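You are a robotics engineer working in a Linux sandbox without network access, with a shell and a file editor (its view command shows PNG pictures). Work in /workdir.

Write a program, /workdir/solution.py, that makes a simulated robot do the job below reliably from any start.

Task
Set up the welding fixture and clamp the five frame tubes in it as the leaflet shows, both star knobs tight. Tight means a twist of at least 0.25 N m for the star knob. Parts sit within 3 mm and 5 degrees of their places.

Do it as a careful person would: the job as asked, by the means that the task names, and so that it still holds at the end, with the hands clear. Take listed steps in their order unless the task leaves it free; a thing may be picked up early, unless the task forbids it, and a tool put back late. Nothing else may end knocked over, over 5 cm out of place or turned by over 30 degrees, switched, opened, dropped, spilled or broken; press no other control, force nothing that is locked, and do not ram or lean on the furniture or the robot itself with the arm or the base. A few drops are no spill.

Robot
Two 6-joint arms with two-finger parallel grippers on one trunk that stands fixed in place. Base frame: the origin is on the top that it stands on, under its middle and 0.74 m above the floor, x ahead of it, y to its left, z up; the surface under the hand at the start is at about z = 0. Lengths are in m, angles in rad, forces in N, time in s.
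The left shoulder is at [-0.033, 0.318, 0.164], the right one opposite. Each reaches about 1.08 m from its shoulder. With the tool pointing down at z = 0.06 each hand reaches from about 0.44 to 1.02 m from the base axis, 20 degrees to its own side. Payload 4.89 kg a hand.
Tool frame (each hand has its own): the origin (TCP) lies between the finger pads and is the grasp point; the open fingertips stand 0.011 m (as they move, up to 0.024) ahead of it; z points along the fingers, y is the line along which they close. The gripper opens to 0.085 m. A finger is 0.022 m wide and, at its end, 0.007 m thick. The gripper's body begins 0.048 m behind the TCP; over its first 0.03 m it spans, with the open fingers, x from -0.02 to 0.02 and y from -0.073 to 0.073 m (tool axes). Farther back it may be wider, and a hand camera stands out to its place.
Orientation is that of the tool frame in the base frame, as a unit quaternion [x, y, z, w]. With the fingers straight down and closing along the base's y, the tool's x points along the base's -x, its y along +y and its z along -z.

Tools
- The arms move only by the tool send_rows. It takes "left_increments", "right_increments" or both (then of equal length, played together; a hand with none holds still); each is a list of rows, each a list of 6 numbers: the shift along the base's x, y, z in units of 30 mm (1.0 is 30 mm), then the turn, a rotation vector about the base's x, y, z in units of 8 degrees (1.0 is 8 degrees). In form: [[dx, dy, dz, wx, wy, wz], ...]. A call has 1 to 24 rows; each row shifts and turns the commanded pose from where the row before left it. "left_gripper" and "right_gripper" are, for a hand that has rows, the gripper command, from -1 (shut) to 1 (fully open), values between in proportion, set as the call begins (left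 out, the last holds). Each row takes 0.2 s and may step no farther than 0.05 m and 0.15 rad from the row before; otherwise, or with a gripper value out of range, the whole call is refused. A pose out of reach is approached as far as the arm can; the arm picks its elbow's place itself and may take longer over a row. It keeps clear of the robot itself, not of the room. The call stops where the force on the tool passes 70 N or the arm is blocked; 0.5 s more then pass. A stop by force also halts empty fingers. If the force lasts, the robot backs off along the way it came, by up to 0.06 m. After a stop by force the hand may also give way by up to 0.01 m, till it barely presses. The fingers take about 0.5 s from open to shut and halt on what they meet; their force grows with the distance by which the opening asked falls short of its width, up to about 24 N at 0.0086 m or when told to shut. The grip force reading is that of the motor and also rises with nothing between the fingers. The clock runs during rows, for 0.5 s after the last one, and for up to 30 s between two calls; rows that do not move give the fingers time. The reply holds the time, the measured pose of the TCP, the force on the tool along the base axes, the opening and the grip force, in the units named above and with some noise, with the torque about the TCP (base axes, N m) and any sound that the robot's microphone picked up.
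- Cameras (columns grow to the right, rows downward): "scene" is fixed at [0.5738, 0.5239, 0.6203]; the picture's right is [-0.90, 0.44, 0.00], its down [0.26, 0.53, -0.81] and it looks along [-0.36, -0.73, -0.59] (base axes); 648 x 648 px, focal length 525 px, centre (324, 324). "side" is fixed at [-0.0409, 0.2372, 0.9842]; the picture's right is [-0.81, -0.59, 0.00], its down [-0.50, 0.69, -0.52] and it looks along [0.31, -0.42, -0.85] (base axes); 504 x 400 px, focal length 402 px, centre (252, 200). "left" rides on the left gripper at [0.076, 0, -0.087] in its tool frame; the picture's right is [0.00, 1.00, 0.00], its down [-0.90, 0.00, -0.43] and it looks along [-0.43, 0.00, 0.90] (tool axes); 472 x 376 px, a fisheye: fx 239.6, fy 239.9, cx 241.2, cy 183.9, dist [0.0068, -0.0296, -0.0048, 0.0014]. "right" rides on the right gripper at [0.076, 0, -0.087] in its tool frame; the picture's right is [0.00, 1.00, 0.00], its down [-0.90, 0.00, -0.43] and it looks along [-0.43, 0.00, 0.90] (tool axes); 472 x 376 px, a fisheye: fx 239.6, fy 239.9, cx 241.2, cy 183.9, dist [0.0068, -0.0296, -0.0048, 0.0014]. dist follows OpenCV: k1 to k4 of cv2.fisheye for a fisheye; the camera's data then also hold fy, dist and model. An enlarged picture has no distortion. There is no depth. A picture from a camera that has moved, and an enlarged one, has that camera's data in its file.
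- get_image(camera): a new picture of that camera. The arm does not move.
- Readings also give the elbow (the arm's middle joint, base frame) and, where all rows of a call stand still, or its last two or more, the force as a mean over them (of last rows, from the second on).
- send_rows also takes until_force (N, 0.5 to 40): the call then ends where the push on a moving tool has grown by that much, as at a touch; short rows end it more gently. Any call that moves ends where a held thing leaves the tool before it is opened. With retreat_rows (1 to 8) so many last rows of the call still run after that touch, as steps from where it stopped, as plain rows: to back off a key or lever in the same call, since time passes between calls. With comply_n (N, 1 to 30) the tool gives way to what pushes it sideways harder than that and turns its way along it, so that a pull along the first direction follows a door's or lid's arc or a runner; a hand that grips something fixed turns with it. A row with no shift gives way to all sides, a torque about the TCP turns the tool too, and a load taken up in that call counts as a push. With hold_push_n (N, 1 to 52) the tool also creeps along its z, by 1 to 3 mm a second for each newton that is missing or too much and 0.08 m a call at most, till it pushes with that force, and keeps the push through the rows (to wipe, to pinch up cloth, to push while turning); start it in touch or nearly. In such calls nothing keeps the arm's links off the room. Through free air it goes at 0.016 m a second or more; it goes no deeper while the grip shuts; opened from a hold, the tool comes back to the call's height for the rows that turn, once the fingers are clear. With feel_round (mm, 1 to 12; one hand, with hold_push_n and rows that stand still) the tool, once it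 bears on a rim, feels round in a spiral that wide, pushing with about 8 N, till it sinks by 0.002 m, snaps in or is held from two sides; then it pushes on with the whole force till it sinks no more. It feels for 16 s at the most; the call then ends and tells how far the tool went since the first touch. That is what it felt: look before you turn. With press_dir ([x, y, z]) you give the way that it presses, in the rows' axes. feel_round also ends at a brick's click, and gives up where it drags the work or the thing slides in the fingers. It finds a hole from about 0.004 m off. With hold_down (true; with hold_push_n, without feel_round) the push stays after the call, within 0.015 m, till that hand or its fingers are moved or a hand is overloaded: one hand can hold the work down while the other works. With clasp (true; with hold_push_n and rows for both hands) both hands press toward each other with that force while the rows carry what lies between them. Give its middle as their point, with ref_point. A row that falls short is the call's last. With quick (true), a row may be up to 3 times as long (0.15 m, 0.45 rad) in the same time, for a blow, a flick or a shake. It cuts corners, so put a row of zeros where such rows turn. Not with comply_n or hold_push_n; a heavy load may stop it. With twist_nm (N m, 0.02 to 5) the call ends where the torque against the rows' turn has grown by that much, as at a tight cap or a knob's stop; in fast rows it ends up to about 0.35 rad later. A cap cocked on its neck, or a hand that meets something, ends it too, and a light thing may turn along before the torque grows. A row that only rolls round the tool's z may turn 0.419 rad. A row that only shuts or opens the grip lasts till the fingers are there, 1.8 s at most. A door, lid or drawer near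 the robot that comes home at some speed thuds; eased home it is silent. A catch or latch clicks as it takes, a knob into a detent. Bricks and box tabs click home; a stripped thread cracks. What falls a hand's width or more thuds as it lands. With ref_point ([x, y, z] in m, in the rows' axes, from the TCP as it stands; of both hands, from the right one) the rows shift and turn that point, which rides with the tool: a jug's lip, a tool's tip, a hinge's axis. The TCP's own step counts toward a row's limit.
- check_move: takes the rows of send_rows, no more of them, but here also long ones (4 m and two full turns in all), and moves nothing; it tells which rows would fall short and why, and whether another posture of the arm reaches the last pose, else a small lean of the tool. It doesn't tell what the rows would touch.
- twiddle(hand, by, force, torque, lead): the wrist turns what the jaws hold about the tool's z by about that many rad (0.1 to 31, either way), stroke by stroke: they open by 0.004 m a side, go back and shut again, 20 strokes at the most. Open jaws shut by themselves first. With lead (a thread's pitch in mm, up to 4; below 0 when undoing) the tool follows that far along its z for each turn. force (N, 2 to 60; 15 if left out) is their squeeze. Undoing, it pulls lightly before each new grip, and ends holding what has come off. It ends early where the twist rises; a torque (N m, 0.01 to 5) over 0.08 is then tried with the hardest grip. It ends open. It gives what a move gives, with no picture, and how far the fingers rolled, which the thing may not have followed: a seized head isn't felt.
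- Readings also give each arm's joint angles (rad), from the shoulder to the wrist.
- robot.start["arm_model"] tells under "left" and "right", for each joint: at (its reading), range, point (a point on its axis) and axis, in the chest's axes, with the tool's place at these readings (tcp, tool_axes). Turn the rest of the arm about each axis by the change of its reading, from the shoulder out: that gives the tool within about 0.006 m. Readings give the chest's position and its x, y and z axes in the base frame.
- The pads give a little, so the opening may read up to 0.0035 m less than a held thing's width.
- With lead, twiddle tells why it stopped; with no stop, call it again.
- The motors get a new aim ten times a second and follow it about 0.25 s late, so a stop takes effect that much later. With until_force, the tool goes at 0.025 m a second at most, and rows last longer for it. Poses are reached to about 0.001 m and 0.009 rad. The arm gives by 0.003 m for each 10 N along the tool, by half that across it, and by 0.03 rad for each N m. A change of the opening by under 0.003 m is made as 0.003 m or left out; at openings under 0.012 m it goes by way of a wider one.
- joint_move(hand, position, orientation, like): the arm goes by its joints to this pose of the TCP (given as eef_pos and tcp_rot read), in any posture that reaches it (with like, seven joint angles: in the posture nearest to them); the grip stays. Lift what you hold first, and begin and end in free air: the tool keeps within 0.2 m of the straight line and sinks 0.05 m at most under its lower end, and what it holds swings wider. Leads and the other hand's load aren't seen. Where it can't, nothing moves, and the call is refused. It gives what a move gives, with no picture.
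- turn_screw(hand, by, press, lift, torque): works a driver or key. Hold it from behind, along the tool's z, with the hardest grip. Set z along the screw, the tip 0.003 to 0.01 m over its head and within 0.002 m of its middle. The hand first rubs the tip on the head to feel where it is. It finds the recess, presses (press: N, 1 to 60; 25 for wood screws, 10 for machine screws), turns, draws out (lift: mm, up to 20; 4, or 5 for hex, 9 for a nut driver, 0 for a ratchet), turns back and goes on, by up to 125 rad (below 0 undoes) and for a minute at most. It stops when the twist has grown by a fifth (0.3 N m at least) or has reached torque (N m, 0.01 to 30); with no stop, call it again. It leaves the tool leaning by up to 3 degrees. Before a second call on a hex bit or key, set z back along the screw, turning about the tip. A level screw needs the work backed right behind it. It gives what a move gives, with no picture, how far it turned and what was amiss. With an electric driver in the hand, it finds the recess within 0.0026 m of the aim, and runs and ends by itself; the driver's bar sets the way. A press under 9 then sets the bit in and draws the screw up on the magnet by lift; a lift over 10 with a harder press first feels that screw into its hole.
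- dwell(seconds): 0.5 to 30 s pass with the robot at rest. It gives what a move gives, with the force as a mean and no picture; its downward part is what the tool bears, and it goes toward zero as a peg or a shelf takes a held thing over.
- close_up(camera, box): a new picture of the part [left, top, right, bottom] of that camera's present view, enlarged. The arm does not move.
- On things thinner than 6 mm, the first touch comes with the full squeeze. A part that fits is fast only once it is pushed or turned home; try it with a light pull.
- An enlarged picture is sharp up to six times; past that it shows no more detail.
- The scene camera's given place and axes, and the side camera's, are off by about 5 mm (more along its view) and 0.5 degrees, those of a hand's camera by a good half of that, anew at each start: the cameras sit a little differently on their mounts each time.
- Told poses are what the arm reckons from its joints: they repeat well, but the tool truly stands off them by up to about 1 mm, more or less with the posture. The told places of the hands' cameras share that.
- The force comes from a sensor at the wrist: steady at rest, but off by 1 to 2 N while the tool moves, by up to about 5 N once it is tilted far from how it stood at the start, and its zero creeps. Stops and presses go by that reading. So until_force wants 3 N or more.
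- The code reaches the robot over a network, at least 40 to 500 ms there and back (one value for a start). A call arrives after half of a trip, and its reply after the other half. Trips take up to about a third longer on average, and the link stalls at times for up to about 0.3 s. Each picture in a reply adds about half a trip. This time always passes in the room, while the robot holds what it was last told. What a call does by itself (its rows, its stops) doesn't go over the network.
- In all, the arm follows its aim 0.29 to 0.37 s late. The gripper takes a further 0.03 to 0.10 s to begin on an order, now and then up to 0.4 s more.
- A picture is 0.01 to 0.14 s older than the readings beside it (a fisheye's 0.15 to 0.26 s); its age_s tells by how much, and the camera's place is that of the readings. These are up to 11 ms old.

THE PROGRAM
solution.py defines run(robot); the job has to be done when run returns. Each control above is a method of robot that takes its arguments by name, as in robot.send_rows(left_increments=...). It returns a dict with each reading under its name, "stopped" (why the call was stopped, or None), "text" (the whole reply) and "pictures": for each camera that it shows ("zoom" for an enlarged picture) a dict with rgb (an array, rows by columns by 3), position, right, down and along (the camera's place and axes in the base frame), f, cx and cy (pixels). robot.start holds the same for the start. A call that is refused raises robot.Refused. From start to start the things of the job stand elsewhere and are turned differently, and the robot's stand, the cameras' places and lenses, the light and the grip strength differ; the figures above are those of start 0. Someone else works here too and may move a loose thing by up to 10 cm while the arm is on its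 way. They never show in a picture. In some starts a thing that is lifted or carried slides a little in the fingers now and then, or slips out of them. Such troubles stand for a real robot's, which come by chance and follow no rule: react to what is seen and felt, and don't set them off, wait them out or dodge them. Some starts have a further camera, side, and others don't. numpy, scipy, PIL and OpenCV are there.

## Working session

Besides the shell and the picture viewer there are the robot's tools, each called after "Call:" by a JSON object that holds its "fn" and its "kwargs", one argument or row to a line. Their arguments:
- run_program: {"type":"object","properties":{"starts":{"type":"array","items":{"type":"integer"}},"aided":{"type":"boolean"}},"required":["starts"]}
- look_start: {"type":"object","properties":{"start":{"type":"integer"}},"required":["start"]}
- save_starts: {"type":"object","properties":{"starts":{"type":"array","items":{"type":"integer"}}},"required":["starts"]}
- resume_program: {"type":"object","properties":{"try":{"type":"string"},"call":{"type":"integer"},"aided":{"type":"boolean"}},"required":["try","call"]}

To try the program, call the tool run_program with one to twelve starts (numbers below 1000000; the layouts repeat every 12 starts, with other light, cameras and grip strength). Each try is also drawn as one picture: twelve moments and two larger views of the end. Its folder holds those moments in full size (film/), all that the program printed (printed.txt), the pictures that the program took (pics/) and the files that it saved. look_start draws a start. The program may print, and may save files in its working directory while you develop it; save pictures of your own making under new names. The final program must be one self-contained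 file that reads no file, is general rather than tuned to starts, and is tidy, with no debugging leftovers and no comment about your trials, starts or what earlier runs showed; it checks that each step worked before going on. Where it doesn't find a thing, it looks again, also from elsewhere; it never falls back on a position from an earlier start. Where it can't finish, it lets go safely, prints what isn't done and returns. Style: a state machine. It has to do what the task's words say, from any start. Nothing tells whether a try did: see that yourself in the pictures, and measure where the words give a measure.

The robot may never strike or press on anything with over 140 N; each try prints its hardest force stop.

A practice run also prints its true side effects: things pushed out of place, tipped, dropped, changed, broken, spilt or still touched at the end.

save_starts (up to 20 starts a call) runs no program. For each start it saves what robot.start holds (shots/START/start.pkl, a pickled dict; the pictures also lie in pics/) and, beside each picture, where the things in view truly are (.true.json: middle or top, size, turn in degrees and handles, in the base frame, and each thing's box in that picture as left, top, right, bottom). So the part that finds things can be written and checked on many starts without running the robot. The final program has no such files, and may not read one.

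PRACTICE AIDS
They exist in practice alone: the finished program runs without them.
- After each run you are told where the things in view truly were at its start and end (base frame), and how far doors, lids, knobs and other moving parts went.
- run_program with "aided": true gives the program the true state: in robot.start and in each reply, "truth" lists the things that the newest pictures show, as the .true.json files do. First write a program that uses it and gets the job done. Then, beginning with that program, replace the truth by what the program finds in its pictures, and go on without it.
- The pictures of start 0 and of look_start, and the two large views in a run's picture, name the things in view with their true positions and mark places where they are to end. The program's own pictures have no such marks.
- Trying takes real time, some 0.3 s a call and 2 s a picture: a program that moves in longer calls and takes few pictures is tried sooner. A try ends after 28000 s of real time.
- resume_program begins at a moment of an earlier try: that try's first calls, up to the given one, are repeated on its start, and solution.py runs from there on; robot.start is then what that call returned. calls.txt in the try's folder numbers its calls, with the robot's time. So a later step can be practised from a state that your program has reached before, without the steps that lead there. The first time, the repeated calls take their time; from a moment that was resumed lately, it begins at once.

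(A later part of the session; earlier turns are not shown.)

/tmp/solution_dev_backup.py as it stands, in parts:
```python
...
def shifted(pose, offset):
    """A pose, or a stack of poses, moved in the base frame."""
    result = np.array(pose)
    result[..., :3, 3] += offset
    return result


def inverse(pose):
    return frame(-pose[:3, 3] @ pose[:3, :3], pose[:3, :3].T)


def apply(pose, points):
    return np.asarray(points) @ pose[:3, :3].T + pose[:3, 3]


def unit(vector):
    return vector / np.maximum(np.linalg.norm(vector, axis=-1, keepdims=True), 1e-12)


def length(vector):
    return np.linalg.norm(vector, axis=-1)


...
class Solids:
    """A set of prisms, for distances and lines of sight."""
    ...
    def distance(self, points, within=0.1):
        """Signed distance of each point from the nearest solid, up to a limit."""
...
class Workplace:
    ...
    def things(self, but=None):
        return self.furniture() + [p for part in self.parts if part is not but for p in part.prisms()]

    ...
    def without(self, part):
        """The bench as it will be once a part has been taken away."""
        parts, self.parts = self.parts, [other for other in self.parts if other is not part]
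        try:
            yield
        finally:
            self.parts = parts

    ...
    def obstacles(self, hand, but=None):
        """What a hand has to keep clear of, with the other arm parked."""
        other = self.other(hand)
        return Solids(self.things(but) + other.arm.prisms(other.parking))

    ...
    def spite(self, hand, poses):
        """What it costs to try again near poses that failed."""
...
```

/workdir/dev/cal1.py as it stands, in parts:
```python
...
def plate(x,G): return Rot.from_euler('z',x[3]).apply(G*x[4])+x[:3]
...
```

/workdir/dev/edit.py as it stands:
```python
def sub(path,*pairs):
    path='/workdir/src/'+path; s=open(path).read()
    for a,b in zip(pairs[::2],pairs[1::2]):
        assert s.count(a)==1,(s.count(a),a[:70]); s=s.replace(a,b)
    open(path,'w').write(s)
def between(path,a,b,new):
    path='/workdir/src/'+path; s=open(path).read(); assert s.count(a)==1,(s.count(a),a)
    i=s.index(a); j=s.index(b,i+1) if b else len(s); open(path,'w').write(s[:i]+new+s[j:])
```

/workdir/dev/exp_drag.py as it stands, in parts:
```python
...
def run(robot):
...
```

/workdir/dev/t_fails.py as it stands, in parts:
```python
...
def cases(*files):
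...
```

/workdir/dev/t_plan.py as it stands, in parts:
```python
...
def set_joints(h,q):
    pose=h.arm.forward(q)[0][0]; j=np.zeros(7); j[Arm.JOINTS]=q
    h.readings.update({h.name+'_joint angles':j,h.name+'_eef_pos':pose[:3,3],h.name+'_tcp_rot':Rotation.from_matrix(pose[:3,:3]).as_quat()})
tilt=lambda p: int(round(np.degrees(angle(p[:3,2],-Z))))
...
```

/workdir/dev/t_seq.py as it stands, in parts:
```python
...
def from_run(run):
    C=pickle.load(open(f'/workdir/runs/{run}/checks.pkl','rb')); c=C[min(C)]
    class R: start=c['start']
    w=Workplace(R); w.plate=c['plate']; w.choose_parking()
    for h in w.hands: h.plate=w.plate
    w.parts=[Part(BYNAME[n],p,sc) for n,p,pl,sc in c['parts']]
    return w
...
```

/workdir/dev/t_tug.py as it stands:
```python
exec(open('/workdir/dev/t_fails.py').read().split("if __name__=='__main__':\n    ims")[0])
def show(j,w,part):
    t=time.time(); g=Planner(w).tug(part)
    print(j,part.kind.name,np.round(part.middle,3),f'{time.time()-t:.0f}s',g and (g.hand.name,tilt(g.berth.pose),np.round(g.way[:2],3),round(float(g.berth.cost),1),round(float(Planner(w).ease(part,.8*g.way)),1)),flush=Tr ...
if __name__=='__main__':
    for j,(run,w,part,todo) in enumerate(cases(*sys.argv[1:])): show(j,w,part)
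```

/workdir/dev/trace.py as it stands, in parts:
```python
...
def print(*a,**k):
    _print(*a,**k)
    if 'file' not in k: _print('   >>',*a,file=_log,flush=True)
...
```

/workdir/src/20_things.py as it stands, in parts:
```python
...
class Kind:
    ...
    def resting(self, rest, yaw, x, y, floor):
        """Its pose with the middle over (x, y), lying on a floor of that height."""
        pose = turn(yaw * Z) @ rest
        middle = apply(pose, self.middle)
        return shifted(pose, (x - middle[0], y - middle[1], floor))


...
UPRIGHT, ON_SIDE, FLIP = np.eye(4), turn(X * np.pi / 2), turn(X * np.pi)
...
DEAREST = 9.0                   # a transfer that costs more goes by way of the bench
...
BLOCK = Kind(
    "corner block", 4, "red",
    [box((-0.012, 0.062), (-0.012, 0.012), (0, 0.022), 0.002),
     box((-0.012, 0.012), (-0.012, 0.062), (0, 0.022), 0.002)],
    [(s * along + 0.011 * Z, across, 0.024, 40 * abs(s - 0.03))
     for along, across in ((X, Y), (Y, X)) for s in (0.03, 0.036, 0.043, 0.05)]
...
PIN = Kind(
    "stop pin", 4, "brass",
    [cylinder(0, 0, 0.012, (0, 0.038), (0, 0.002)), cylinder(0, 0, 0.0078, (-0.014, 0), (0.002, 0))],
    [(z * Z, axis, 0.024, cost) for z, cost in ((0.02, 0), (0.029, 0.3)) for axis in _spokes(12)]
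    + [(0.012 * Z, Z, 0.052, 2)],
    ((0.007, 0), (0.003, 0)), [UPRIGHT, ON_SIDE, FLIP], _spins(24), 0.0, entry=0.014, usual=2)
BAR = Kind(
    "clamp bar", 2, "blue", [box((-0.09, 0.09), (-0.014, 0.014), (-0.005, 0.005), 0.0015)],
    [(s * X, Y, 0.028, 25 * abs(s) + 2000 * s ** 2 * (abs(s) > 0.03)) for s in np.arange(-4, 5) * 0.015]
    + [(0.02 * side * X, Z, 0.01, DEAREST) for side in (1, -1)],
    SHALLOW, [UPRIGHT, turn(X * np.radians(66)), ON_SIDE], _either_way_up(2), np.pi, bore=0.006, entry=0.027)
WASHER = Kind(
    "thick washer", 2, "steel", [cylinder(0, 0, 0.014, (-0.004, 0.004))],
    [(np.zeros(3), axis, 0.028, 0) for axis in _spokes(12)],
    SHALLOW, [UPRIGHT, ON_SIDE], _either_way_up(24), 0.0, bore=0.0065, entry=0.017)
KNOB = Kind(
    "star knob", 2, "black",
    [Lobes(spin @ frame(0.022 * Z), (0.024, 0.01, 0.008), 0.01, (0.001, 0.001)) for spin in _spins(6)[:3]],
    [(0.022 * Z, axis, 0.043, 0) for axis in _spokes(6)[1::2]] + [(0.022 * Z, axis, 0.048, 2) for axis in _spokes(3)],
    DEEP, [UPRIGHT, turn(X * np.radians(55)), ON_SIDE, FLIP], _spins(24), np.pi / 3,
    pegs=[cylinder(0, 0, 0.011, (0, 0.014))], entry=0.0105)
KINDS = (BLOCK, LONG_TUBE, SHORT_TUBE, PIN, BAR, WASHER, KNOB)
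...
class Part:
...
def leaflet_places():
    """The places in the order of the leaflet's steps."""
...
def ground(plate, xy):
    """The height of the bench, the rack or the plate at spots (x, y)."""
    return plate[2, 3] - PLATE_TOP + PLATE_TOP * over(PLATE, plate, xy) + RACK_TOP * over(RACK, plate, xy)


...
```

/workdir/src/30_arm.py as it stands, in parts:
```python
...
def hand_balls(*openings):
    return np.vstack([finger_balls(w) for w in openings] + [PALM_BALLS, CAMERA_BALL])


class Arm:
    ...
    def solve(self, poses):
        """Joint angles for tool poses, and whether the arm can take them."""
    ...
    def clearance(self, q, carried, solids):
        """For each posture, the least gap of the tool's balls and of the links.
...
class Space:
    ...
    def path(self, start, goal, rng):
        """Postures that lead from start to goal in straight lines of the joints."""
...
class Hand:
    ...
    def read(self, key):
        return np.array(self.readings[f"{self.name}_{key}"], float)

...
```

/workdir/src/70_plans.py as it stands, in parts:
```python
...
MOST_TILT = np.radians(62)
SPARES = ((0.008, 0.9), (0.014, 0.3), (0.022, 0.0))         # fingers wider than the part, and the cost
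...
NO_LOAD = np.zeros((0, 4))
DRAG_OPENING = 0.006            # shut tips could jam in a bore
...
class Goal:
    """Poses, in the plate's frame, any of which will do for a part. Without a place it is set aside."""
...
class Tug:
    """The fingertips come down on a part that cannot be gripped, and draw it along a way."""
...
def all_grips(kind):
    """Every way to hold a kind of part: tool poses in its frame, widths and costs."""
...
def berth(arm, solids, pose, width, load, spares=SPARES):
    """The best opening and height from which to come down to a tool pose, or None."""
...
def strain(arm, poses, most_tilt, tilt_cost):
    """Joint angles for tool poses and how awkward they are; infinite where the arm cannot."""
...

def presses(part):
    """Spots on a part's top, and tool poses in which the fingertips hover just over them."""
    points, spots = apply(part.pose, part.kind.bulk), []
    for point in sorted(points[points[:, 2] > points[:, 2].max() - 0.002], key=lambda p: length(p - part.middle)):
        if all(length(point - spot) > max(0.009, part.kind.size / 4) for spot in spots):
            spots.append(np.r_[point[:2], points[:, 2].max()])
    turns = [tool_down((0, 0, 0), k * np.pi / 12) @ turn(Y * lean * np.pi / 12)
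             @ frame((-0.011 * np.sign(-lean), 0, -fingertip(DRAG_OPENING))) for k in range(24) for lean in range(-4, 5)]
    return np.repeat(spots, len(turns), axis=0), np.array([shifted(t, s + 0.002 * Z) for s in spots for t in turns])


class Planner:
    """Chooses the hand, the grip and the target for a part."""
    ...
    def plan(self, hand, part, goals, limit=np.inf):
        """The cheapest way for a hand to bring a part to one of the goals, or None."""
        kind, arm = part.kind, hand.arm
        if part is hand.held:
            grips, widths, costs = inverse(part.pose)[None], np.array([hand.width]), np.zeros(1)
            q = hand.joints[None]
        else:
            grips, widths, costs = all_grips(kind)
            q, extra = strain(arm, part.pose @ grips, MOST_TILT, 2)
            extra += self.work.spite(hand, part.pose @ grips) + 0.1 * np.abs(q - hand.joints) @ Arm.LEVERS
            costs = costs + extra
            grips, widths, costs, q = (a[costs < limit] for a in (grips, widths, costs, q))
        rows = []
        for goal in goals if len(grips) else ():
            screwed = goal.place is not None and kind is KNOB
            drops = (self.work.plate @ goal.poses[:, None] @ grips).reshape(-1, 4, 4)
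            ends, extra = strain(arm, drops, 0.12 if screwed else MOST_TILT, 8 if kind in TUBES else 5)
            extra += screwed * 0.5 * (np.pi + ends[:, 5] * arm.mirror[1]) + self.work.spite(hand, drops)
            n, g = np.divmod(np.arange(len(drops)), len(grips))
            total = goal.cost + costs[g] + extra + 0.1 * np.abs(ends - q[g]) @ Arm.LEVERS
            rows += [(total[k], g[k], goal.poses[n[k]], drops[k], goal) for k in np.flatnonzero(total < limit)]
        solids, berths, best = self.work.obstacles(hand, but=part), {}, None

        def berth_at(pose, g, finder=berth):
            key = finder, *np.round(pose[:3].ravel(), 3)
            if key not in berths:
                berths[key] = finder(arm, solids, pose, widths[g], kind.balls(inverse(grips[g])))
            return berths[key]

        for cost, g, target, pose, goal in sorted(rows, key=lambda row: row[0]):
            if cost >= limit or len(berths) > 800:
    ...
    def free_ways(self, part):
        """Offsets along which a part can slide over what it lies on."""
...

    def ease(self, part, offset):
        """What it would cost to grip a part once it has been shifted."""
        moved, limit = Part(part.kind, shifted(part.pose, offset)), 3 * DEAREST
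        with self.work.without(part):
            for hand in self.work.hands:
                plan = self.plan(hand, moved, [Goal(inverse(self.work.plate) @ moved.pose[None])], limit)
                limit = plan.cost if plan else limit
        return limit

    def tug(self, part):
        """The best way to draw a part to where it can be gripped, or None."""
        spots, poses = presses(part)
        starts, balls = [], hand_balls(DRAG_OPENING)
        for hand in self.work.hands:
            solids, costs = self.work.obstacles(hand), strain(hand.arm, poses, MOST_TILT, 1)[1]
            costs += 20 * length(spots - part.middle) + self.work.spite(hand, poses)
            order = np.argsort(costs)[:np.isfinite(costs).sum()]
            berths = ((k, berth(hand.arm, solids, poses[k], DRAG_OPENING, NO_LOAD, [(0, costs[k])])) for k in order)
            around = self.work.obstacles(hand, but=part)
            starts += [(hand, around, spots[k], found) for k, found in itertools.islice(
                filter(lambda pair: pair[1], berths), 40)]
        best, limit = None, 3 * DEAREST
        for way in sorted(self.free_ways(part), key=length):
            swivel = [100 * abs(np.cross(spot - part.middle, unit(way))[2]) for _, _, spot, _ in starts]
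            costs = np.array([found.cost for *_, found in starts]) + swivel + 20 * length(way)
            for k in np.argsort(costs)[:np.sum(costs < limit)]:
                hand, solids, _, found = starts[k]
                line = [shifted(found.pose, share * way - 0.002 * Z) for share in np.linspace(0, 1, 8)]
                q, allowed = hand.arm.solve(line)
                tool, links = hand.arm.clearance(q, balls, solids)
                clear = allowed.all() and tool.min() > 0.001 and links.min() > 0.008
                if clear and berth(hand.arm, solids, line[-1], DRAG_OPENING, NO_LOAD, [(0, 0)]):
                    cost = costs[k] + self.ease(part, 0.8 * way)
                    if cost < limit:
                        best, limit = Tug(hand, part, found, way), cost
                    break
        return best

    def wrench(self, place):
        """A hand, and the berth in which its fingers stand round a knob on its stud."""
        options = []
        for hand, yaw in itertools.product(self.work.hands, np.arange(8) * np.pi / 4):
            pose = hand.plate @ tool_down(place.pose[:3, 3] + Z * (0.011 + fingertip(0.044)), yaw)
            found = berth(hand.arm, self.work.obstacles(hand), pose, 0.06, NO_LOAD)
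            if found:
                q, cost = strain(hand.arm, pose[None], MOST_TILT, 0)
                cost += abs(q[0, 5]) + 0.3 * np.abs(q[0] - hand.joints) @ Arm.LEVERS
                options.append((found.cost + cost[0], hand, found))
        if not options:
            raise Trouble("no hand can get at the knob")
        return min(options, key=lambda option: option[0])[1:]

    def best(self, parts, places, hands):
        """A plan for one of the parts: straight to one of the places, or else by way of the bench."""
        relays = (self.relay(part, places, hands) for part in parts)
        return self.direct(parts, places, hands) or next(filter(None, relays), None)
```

```bash
cd /workdir; export OMP_NUM_THREADS=1 OPENBLAS_NUM_THREADS=1; pkill -f t_tug.py; cat /tmp/b.txt | tail -4; python - <<'E'
exec(open('/workdir/dev/t_tug.py').read().split("if __name__=='__main__':\n    for j")[0])
import cProfile,pstats
C=list(cases('fails_36')); run,w,part,todo=C[3]
cProfile.run('show(3,w,part)','/tmp/p'); pstats.Stats('/tmp/p').sort_stats('cumtime').print_stats(12)
print({k.name:len(all_grips(k)[0]) for k in KINDS})
E
```

```text
3 thick washer [ 0.05  -0.045  0.004] 88s ('left', 60, array([0.075, 0.   ]), 2.2, 0.4)
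4 thick washer [0.066 0.056 0.004] 101s ('right', 15, array([0.075, 0.   ]), 0.6, 0.4)
5 long tube [ 0.252 -0.565  0.013] 68s ('right', 30, array([-0.  , -0.11]), 0.8, 2.9)
6 clamp bar [ 0.698 -0.786  0.005] 21s ('right', 15, array([-0.028,  0.011]), 0.4, 0.7)
3 short tube [ 0.161 -0.487  0.013] 93s ('right', 60, array([ 0.078, -0.078]), 1.3, 7.7)
Fri Dec 25 23:58:42 2026    /tmp/p

         63275385 function calls (63275374 primitive calls) in 93.261 seconds

   Ordered by: cumulative time
   List reduced from 255 to 12 due to restriction <12>

   ncalls  tottime  percall  cumtime  percall filename:lineno(function)
        1    0.000    0.000   93.264   93.264 {built-in method builtins.exec}
        1    0.000    0.000   93.264   93.264 <string>:1(<module>)
        1    0.000    0.000   93.264   93.264 <string>:2(show)
        1    0.038    0.038   92.875   92.875 <string>:1789(tug)
    14370    0.342    0.000   84.419    0.006 <string>:1598(berth)
       66    0.016    0.000   82.958    1.257 <string>:1780(ease)
      132    0.092    0.001   82.939    0.628 <string>:1697(plan)
    21363    0.133    0.000   82.286    0.004 <string>:1720(berth_at)
    32692    4.876    0.000   81.726    0.002 <string>:574(clearance)
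    66902   24.720    0.000   56.111    0.001 <string>:162(distance)
    14678    0.210    0.000   45.835    0.003 <string>:618(slack)
  2564010   18.481    0.000   18.481    0.000 {method 'reduce' of 'numpy.ufunc' objects}


{'corner block': 1232, 'long tube': 736, 'short tube': 1272, 'stop pin': 2400, 'clamp bar': 2076, 'thick washer': 2880, 'star knob': 864}
```

```bash
cd /workdir; python - <<'E'
import sys; sys.path.insert(0,'/workdir/dev')
from edit import *
sub('70_plans.py','''    def ease(self, part, offset):
        """What it would cost to grip a part once it has been shifted."""
        moved, limit = Part(part.kind, shifted(part.pose, offset)), 3 * DEAREST
        with self.work.without(part):
            for hand in self.work.hands:
                plan = self.plan(hand, moved, [Goal(inverse(self.work.plate) @ moved.pose[None])], limit)
                limit = plan.cost if plan else limit
        return limit
''','''    def ease(self, part, offset, limit):
        """What it would cost to grip a part once it has been shifted; infinite if more than the limit."""
        moved, cost = Part(part.kind, shifted(part.pose, offset)), np.inf
        with self.work.without(part):
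            for hand in self.work.hands:
                plan = self.plan(hand, moved, [Goal(inverse(self.work.plate) @ moved.pose[None])], min(cost, limit))
                cost = plan.cost if plan else cost
        return cost
''','''self.ease(part, 0.8 * way)''','''self.ease(part, 0.8 * way, limit - costs[k])''')
s=open('/workdir/dev/t_tug.py').read().replace('.8*g.way)','.8*g.way,99)'); open('/workdir/dev/t_tug.py','w').write(s)
E
cat > dev/t_pocket.py <<'E'
exec(open('/workdir/dev/t_tug.py').read().split("if __name__=='__main__':\n    for j")[0])
# t_pocket.py kind N seed: parts lying at random on and by the fixture
def built(run,step,extra=0):
    w=from_run(run); places=leaflet_places(); w.parts=[]
    for h in w.hands: set_joints(h,h.parking)
    for p in [p for p in places if p.step<step]+[p for p in places if p.step==step][:extra]:
        p.part=Part(p.kind,w.plate@p.pose,.7,p); w.parts.append(p.part)
    return w,[p for p in places if p.step==step and p.part is None]
if __name__=='__main__':
  kind=[k for k in KINDS if sys.argv[1] in k.name][0]; rng=np.random.default_rng(int(sys.argv[3])); step={PIN:5,WASHER:8,KNOB:9,BAR:7,BLOCK:2}[kind]; n=0; R=[]
  while n<int(sys.argv[2]):
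    w,todo=built(f'019_start{rng.integers(36,48)}',step,rng.integers(kind.count)); S=Solids(w.things())
    while True:
        x,y=rng.uniform((-.16,-.23),(.135,.25)); xy=apply(w.plate,(x,y,0))[:2]
        pose=kind.resting(ON_SIDE if kind is PIN else UPRIGHT,rng.uniform(0,7),*xy,0) if kind is PIN else kind.resting(kind.rests[rng.integers(len(kind.rests))*(kind is KNOB)],rng.uniform(0,7),*xy,0)
        if kind is PIN: pose=kind.resting(kind.rests[1],rng.uniform(0,7),*xy,0)
        pose=shifted(pose,Z*ground(w.plate,xy)); g=S.distance(apply(pose,kind.bulk)+Z*.001).min()
        if g>0 and S.distance(apply(pose,kind.bulk)+Z*.01).min()<.0099: break
    part=Part(kind,pose,.7); w.parts.append(part); P=Planner(w); t=time.time(); plan=P.best([part],todo,w.hands); n+=1
    if plan: r=f'grip{"" if plan.place else "*"} {plan.pick.cost:.1f}'
    else:
        g=P.tug(part); r='NONE' if g is None else f'tug t{tilt(g.berth.pose)} {np.round(g.way[:2],2)}'
    print(f'({x:.3f},{y:.3f}) {r} {time.time()-t:.0f}s',end=' | ',flush=True)
E
export OMP_NUM_THREADS=1 OPENBLAS_NUM_THREADS=1; (timeout 550 python dev/t_pocket.py washer 30 1 > /tmp/a.txt 2>&1 &) ; timeout 550 python dev/t_pocket.py pin 30 1 > /tmp/b.txt 2>&1; sleep 3; cat /tmp/a.txt; echo; echo; cat /tmp/b.txt
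```

```text
(-0.148,0.024) grip 0.0 1s | (0.030,0.116) tug t0 [-0.   -0.02] 45s | (-0.035,0.053) tug t0 [ 0.01 -0.01] 51s | (-0.141,0.166) grip 0.1 3s | (-0.036,0.089) NONE 73s | 

(-0.010,0.015) grip* 0.1 3s | (0.030,0.116) tug t0 [-0.   -0.02] 11s | (-0.153,0.093) grip 0.9 4s | (-0.049,-0.028) grip* 1.1 13s | (-0.048,-0.047) tug t0 [ 0.01 -0.01] 8s | (0.018,-0.092) grip 1.1 3s | (-0.153,-0.173) tug t15 [-0.   -0.08] 10s | (-0.023,0.195) tug t0 [0.03 0.  ] 7s | (0.010,0.234) grip* 0.2 3s | (-0.141,-0.205) grip* 0.0 2s | (-0.159,-0.054) grip* 0.1 1s | (-0.124,0.234) grip* 0.4 2s | (-0.030,-0.030) grip 0.6 1s | (0.030,0.040) grip* 0.0 3s | (-0.001,0.196) grip 0.0 0s | (0.011,-0.052) grip 0.0 0s | (0.029,-0.022) grip* 0.8 4s | (-0.157,-0.073) grip* 1.5 2s | (0.087,-0.225) tug t0 [-0.02 -0.05] 8s | (-0.012,-0.193) grip 0.0 0s | (-0.158,-0.021) grip* 1.8 5s | (0.039,0.084) grip 1.5 3s | (-0.103,-0.054) grip* 1.1 4s | (0.016,0.047) grip 0.0 0s | (-0.076,0.228) grip 0.0 1s | (0.095,0.232) grip* 0.8 7s | (-0.016,0.002) grip* 0.3 2s | (-0.037,-0.053) grip* 1.7 4s | (-0.148,0.001) tug t30 [-0.02 -0.05] 48s | (0.073,0.229) grip* 2.6 29s | 
```

```bash
cd /workdir; python - <<'E'
import sys; sys.path.insert(0,'/workdir/dev')
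from edit import *
sub('70_plans.py','''def presses(part):''','''def roomy(arm, solids, q, openings):
    """In which postures the hand, opened so far, and the arm touch nothing."""
    free = np.zeros(len(q), bool)
    for opening in set(openings):
        tool, links = arm.clearance(q[openings == opening], hand_balls(opening), solids)
        free[openings == opening] = (tool.min(1) > 0.0008) & (links > 0.008)
    return free


def presses(part):''',
'''        kind, arm = part.kind, hand.arm
        if part is hand.held:
            grips,''','''        kind, arm, solids = part.kind, hand.arm, self.work.obstacles(hand, but=part)
        if part is hand.held:
            grips,''',
'''            grips, widths, costs, q = (a[costs < limit] for a in (grips, widths, costs, q))
''','''            sound = np.flatnonzero(costs < limit)
            sound = sound[roomy(arm, solids, q[sound], widths[sound] + SPARES[0][0])]
            grips, widths, costs, q = (a[sound] for a in (grips, widths, costs, q))
''',
'''        solids, berths, best = self.work.obstacles(hand, but=part), {}, None
''','''        berths, best = {}, None
''')
between('70_plans.py','    def tug(self, part):','        best, limit = None, 3 * DEAREST','''    def footholds(self, hand, part):
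        """The handiest berths on top of a part, each with the spot that the fingertips press."""
        spots, poses = presses(part)
        solids, (q, costs) = self.work.obstacles(hand), strain(hand.arm, poses, MOST_TILT, 1)
        costs += 20 * length(spots - part.middle) + self.work.spite(hand, poses)
        order = np.argsort(costs)[:np.isfinite(costs).sum()]
        for k in order[roomy(hand.arm, solids, q[order], np.full(len(order), DRAG_OPENING))]:
            found = berth(hand.arm, solids, poses[k], DRAG_OPENING, NO_LOAD, [(0, costs[k])])
            if found:
                yield hand, spots[k], found

    def tug(self, part):
        """The best way to draw a part to where it can be gripped, or None."""
        starts = [start for hand in self.work.hands for start in itertools.islice(self.footholds(hand, part), 40)]
        solids = {hand: self.work.obstacles(hand, but=part) for hand in self.work.hands}
''')
between('70_plans.py','        best, limit = None, 3 * DEAREST','    def wrench(','''        best, limit = None, 3 * DEAREST
        for way in sorted(self.free_ways(part), key=length):
            costs = np.array([found.cost + 100 * abs(np.cross(spot - part.middle, unit(way))[2]) + 20 * length(way)
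                              for _, spot, found in starts])
            for k in np.argsort(costs)[:np.sum(costs < limit)]:
                hand, _, found = starts[k]
                line = [shifted(found.pose, share * way - 0.001 * Z) for share in np.linspace(0, 1, 8)]
                q, allowed = hand.arm.solve(line)
                clear = allowed.all() and roomy(hand.arm, solids[hand], q, np.full(len(q), DRAG_OPENING)).all()
                if clear and berth(hand.arm, solids[hand], line[-1], DRAG_OPENING, NO_LOAD, [(0, 0)]):
                    cost = costs[k] + self.ease(part, 0.8 * way, limit - costs[k])
                    if cost < limit:
                        best, limit = Tug(hand, part, found, way), cost
                    break
        return best

''')
E
export OMP_NUM_THREADS=1 OPENBLAS_NUM_THREADS=1; (timeout 400 python dev/t_pocket.py washer 40 1 > /tmp/a.txt 2>&1 &) ; timeout 400 python dev/t_tug.py fails_42 fails_36 > /tmp/b.txt 2>&1; sleep 3; cat /tmp/a.txt; echo; echo; cat /tmp/b.txt
```

```text
(-0.148,0.024) grip 0.0 1s | (0.030,0.116) tug t0 [-0.   -0.02] 10s | (-0.035,0.053) tug t0 [ 0.01 -0.01] 11s | (-0.141,0.166) grip 0.1 3s | (-0.036,0.089) NONE 9s | (-0.044,-0.119) NONE 7s | (0.029,-0.047) grip 2.0 3s | (0.107,-0.222) grip 1.3 2s | (0(0.026,-0.056) tug t0 [0.01 0.01] 69s | (0.019,0.183) grip 1.8 5s | (0.124,0.029) grip 0.0 1s | (0.017,-0.105) NONE 95s | (-0.046,-0.220) grip 0.1 3s | (-0.023,-0.186) grip 1.0 4s | 038,0.103) tug t0 [-0.01  0.01] 8s | (-0.046,0.039) tug t0 [0.01 0.01] 9s | (0.119,0.081) grip 1.0 1s | (-0.145,-0.129) grip 1.1 2s | (-0.146,-0.197) grip 0.0 0s | (-0.048,0.094) NONE 11s | (-0.019,-0.045) NONE 9s | (-0.022,-0.099) NONE 4s | (0.124,0.080) grip 0.7 2s | (-0.149,-0.186) grip 0.0 1s | (-0.030,-0.030) NONE 4s | (-0.113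,-0.097) grip 0.6 2s | (-0.044,-0.092) NONE 7s | (0.103,-0.029) grip 0.7 1s | (-0.035,0.027) tug t0 [0.01 0.01] 7s | (-0.147,0.167) grip 1.3 2s | (-0.005,0.181) grip 0.8 4s | (-0.017,-0.058) NONE 8s | (0.115,-0.016) grip 0.0 0s | (-0.032,-0.099) tug t0 [ 0.01 -0.01] 6s | (0.024,0.049) tug t0 [ 0.01 -0.01] 9s | (-0.139,-0.155) grip 0.8 1s | (0.107,-0.219) grip 1.9 1s | (0.119,0.094) tug t0 [-0.   -0.03] 6s | (-0.144,0.173) grip 0.4 1s | (-0.032,-0.094) tug t0 [-0.01 -0.01] 5s | 

0 long tube [ 0.249 -0.164  0.013] 7s ('right', 15, array([-0.028,  0.011]), 0.5, 1.4)
1 short tube [ 0.245 -0.441  0.013] 8s ('right', 45, array([-0.042,  0.102]), 1.0, 7.5)
2 short tube [ 0.221 -0.456  0.013] 12s ('right', 45, array([0.   , 0.075]), 1.2, 8.7)
3 thick washer [ 0.05  -0.045  0.004] 16s ('left', 60, array([0.075, 0.   ]), 2.2, 0.4)
4 thick washer [0.066 0.056 0.004] 9s ('right', 15, array([0.075, 0.   ]), 0.6, 0.4)
5 long tube [ 0.252 -0.565  0.013] 46s ('right', 30, array([-0.  , -0.11]), 0.8, 2.9)
6 clamp bar [ 0.698 -0.786  0.005] 4s ('right', 15, array([-0.028,  0.011]), 0.4, 0.7)
7 clamp bar [ 0.717 -0.955  0.005] 6s ('right', 45, array([-0.069,  0.029]), 0.9, 0.3)
8 clamp bar [ 0.678 -0.888  0.005] 11s ('right', 0, array([-0.021,  0.021]), 0.4, 0.3)
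9 clamp bar [ 0.686 -0.958  0.005] 7s ('right', 15, array([-0.028,  0.011]), 0.4, 0.3)
10 short tube [ 0.592 -0.29   0.013] 5s ('right', 0, array([ 0.019, -0.046]), 0.3, 0.7)
11 long tube [ 0.238 -0.45   0.013] 7s ('left', 30, array([0.   , 0.075]), 0.8, 4.3)
12 corner block [ 0.116 -0.312  0.026] 16s ('right', 60, array([-0.078,  0.078]), 1.8, 4.8)
13 long tube [ 0.256 -0.221  0.013] 3s ('left', 0, array([-0.  , -0.11]), 0.3, 0.5)
14 short tube [ 0.161 -0.487  0.013] 14s ('right', 60, array([ 0.078, -0.078]), 1.3, 7.7)
15 thick washer [0.157 0.437 0.004] 11s ('left', 60, array([0.11, 0.  ]), 1.9, 3.9)
```

```bash
cd /workdir && ls && wc -l src/* && cat build.sh
```

```text
build.sh
dev
pics
runs
shots
solution.py
src
start0
v
   204 src/10_head.py
   260 src/20_things.py
   343 src/30_arm.py
   277 src/40_sight.py
   283 src/50_parts.py
   155 src/60_workplace.py
   328 src/70_plans.py
   129 src/80_seating.py
   452 src/90_job.py
  2431 total
#!/bin/sh
# usage: build.sh [dev add-ons...]
cd /workdir
cat src/*.py "$@" > solution.py
python -c "import ast;ast.parse(open('solution.py').read())" && wc -l solution.py
```

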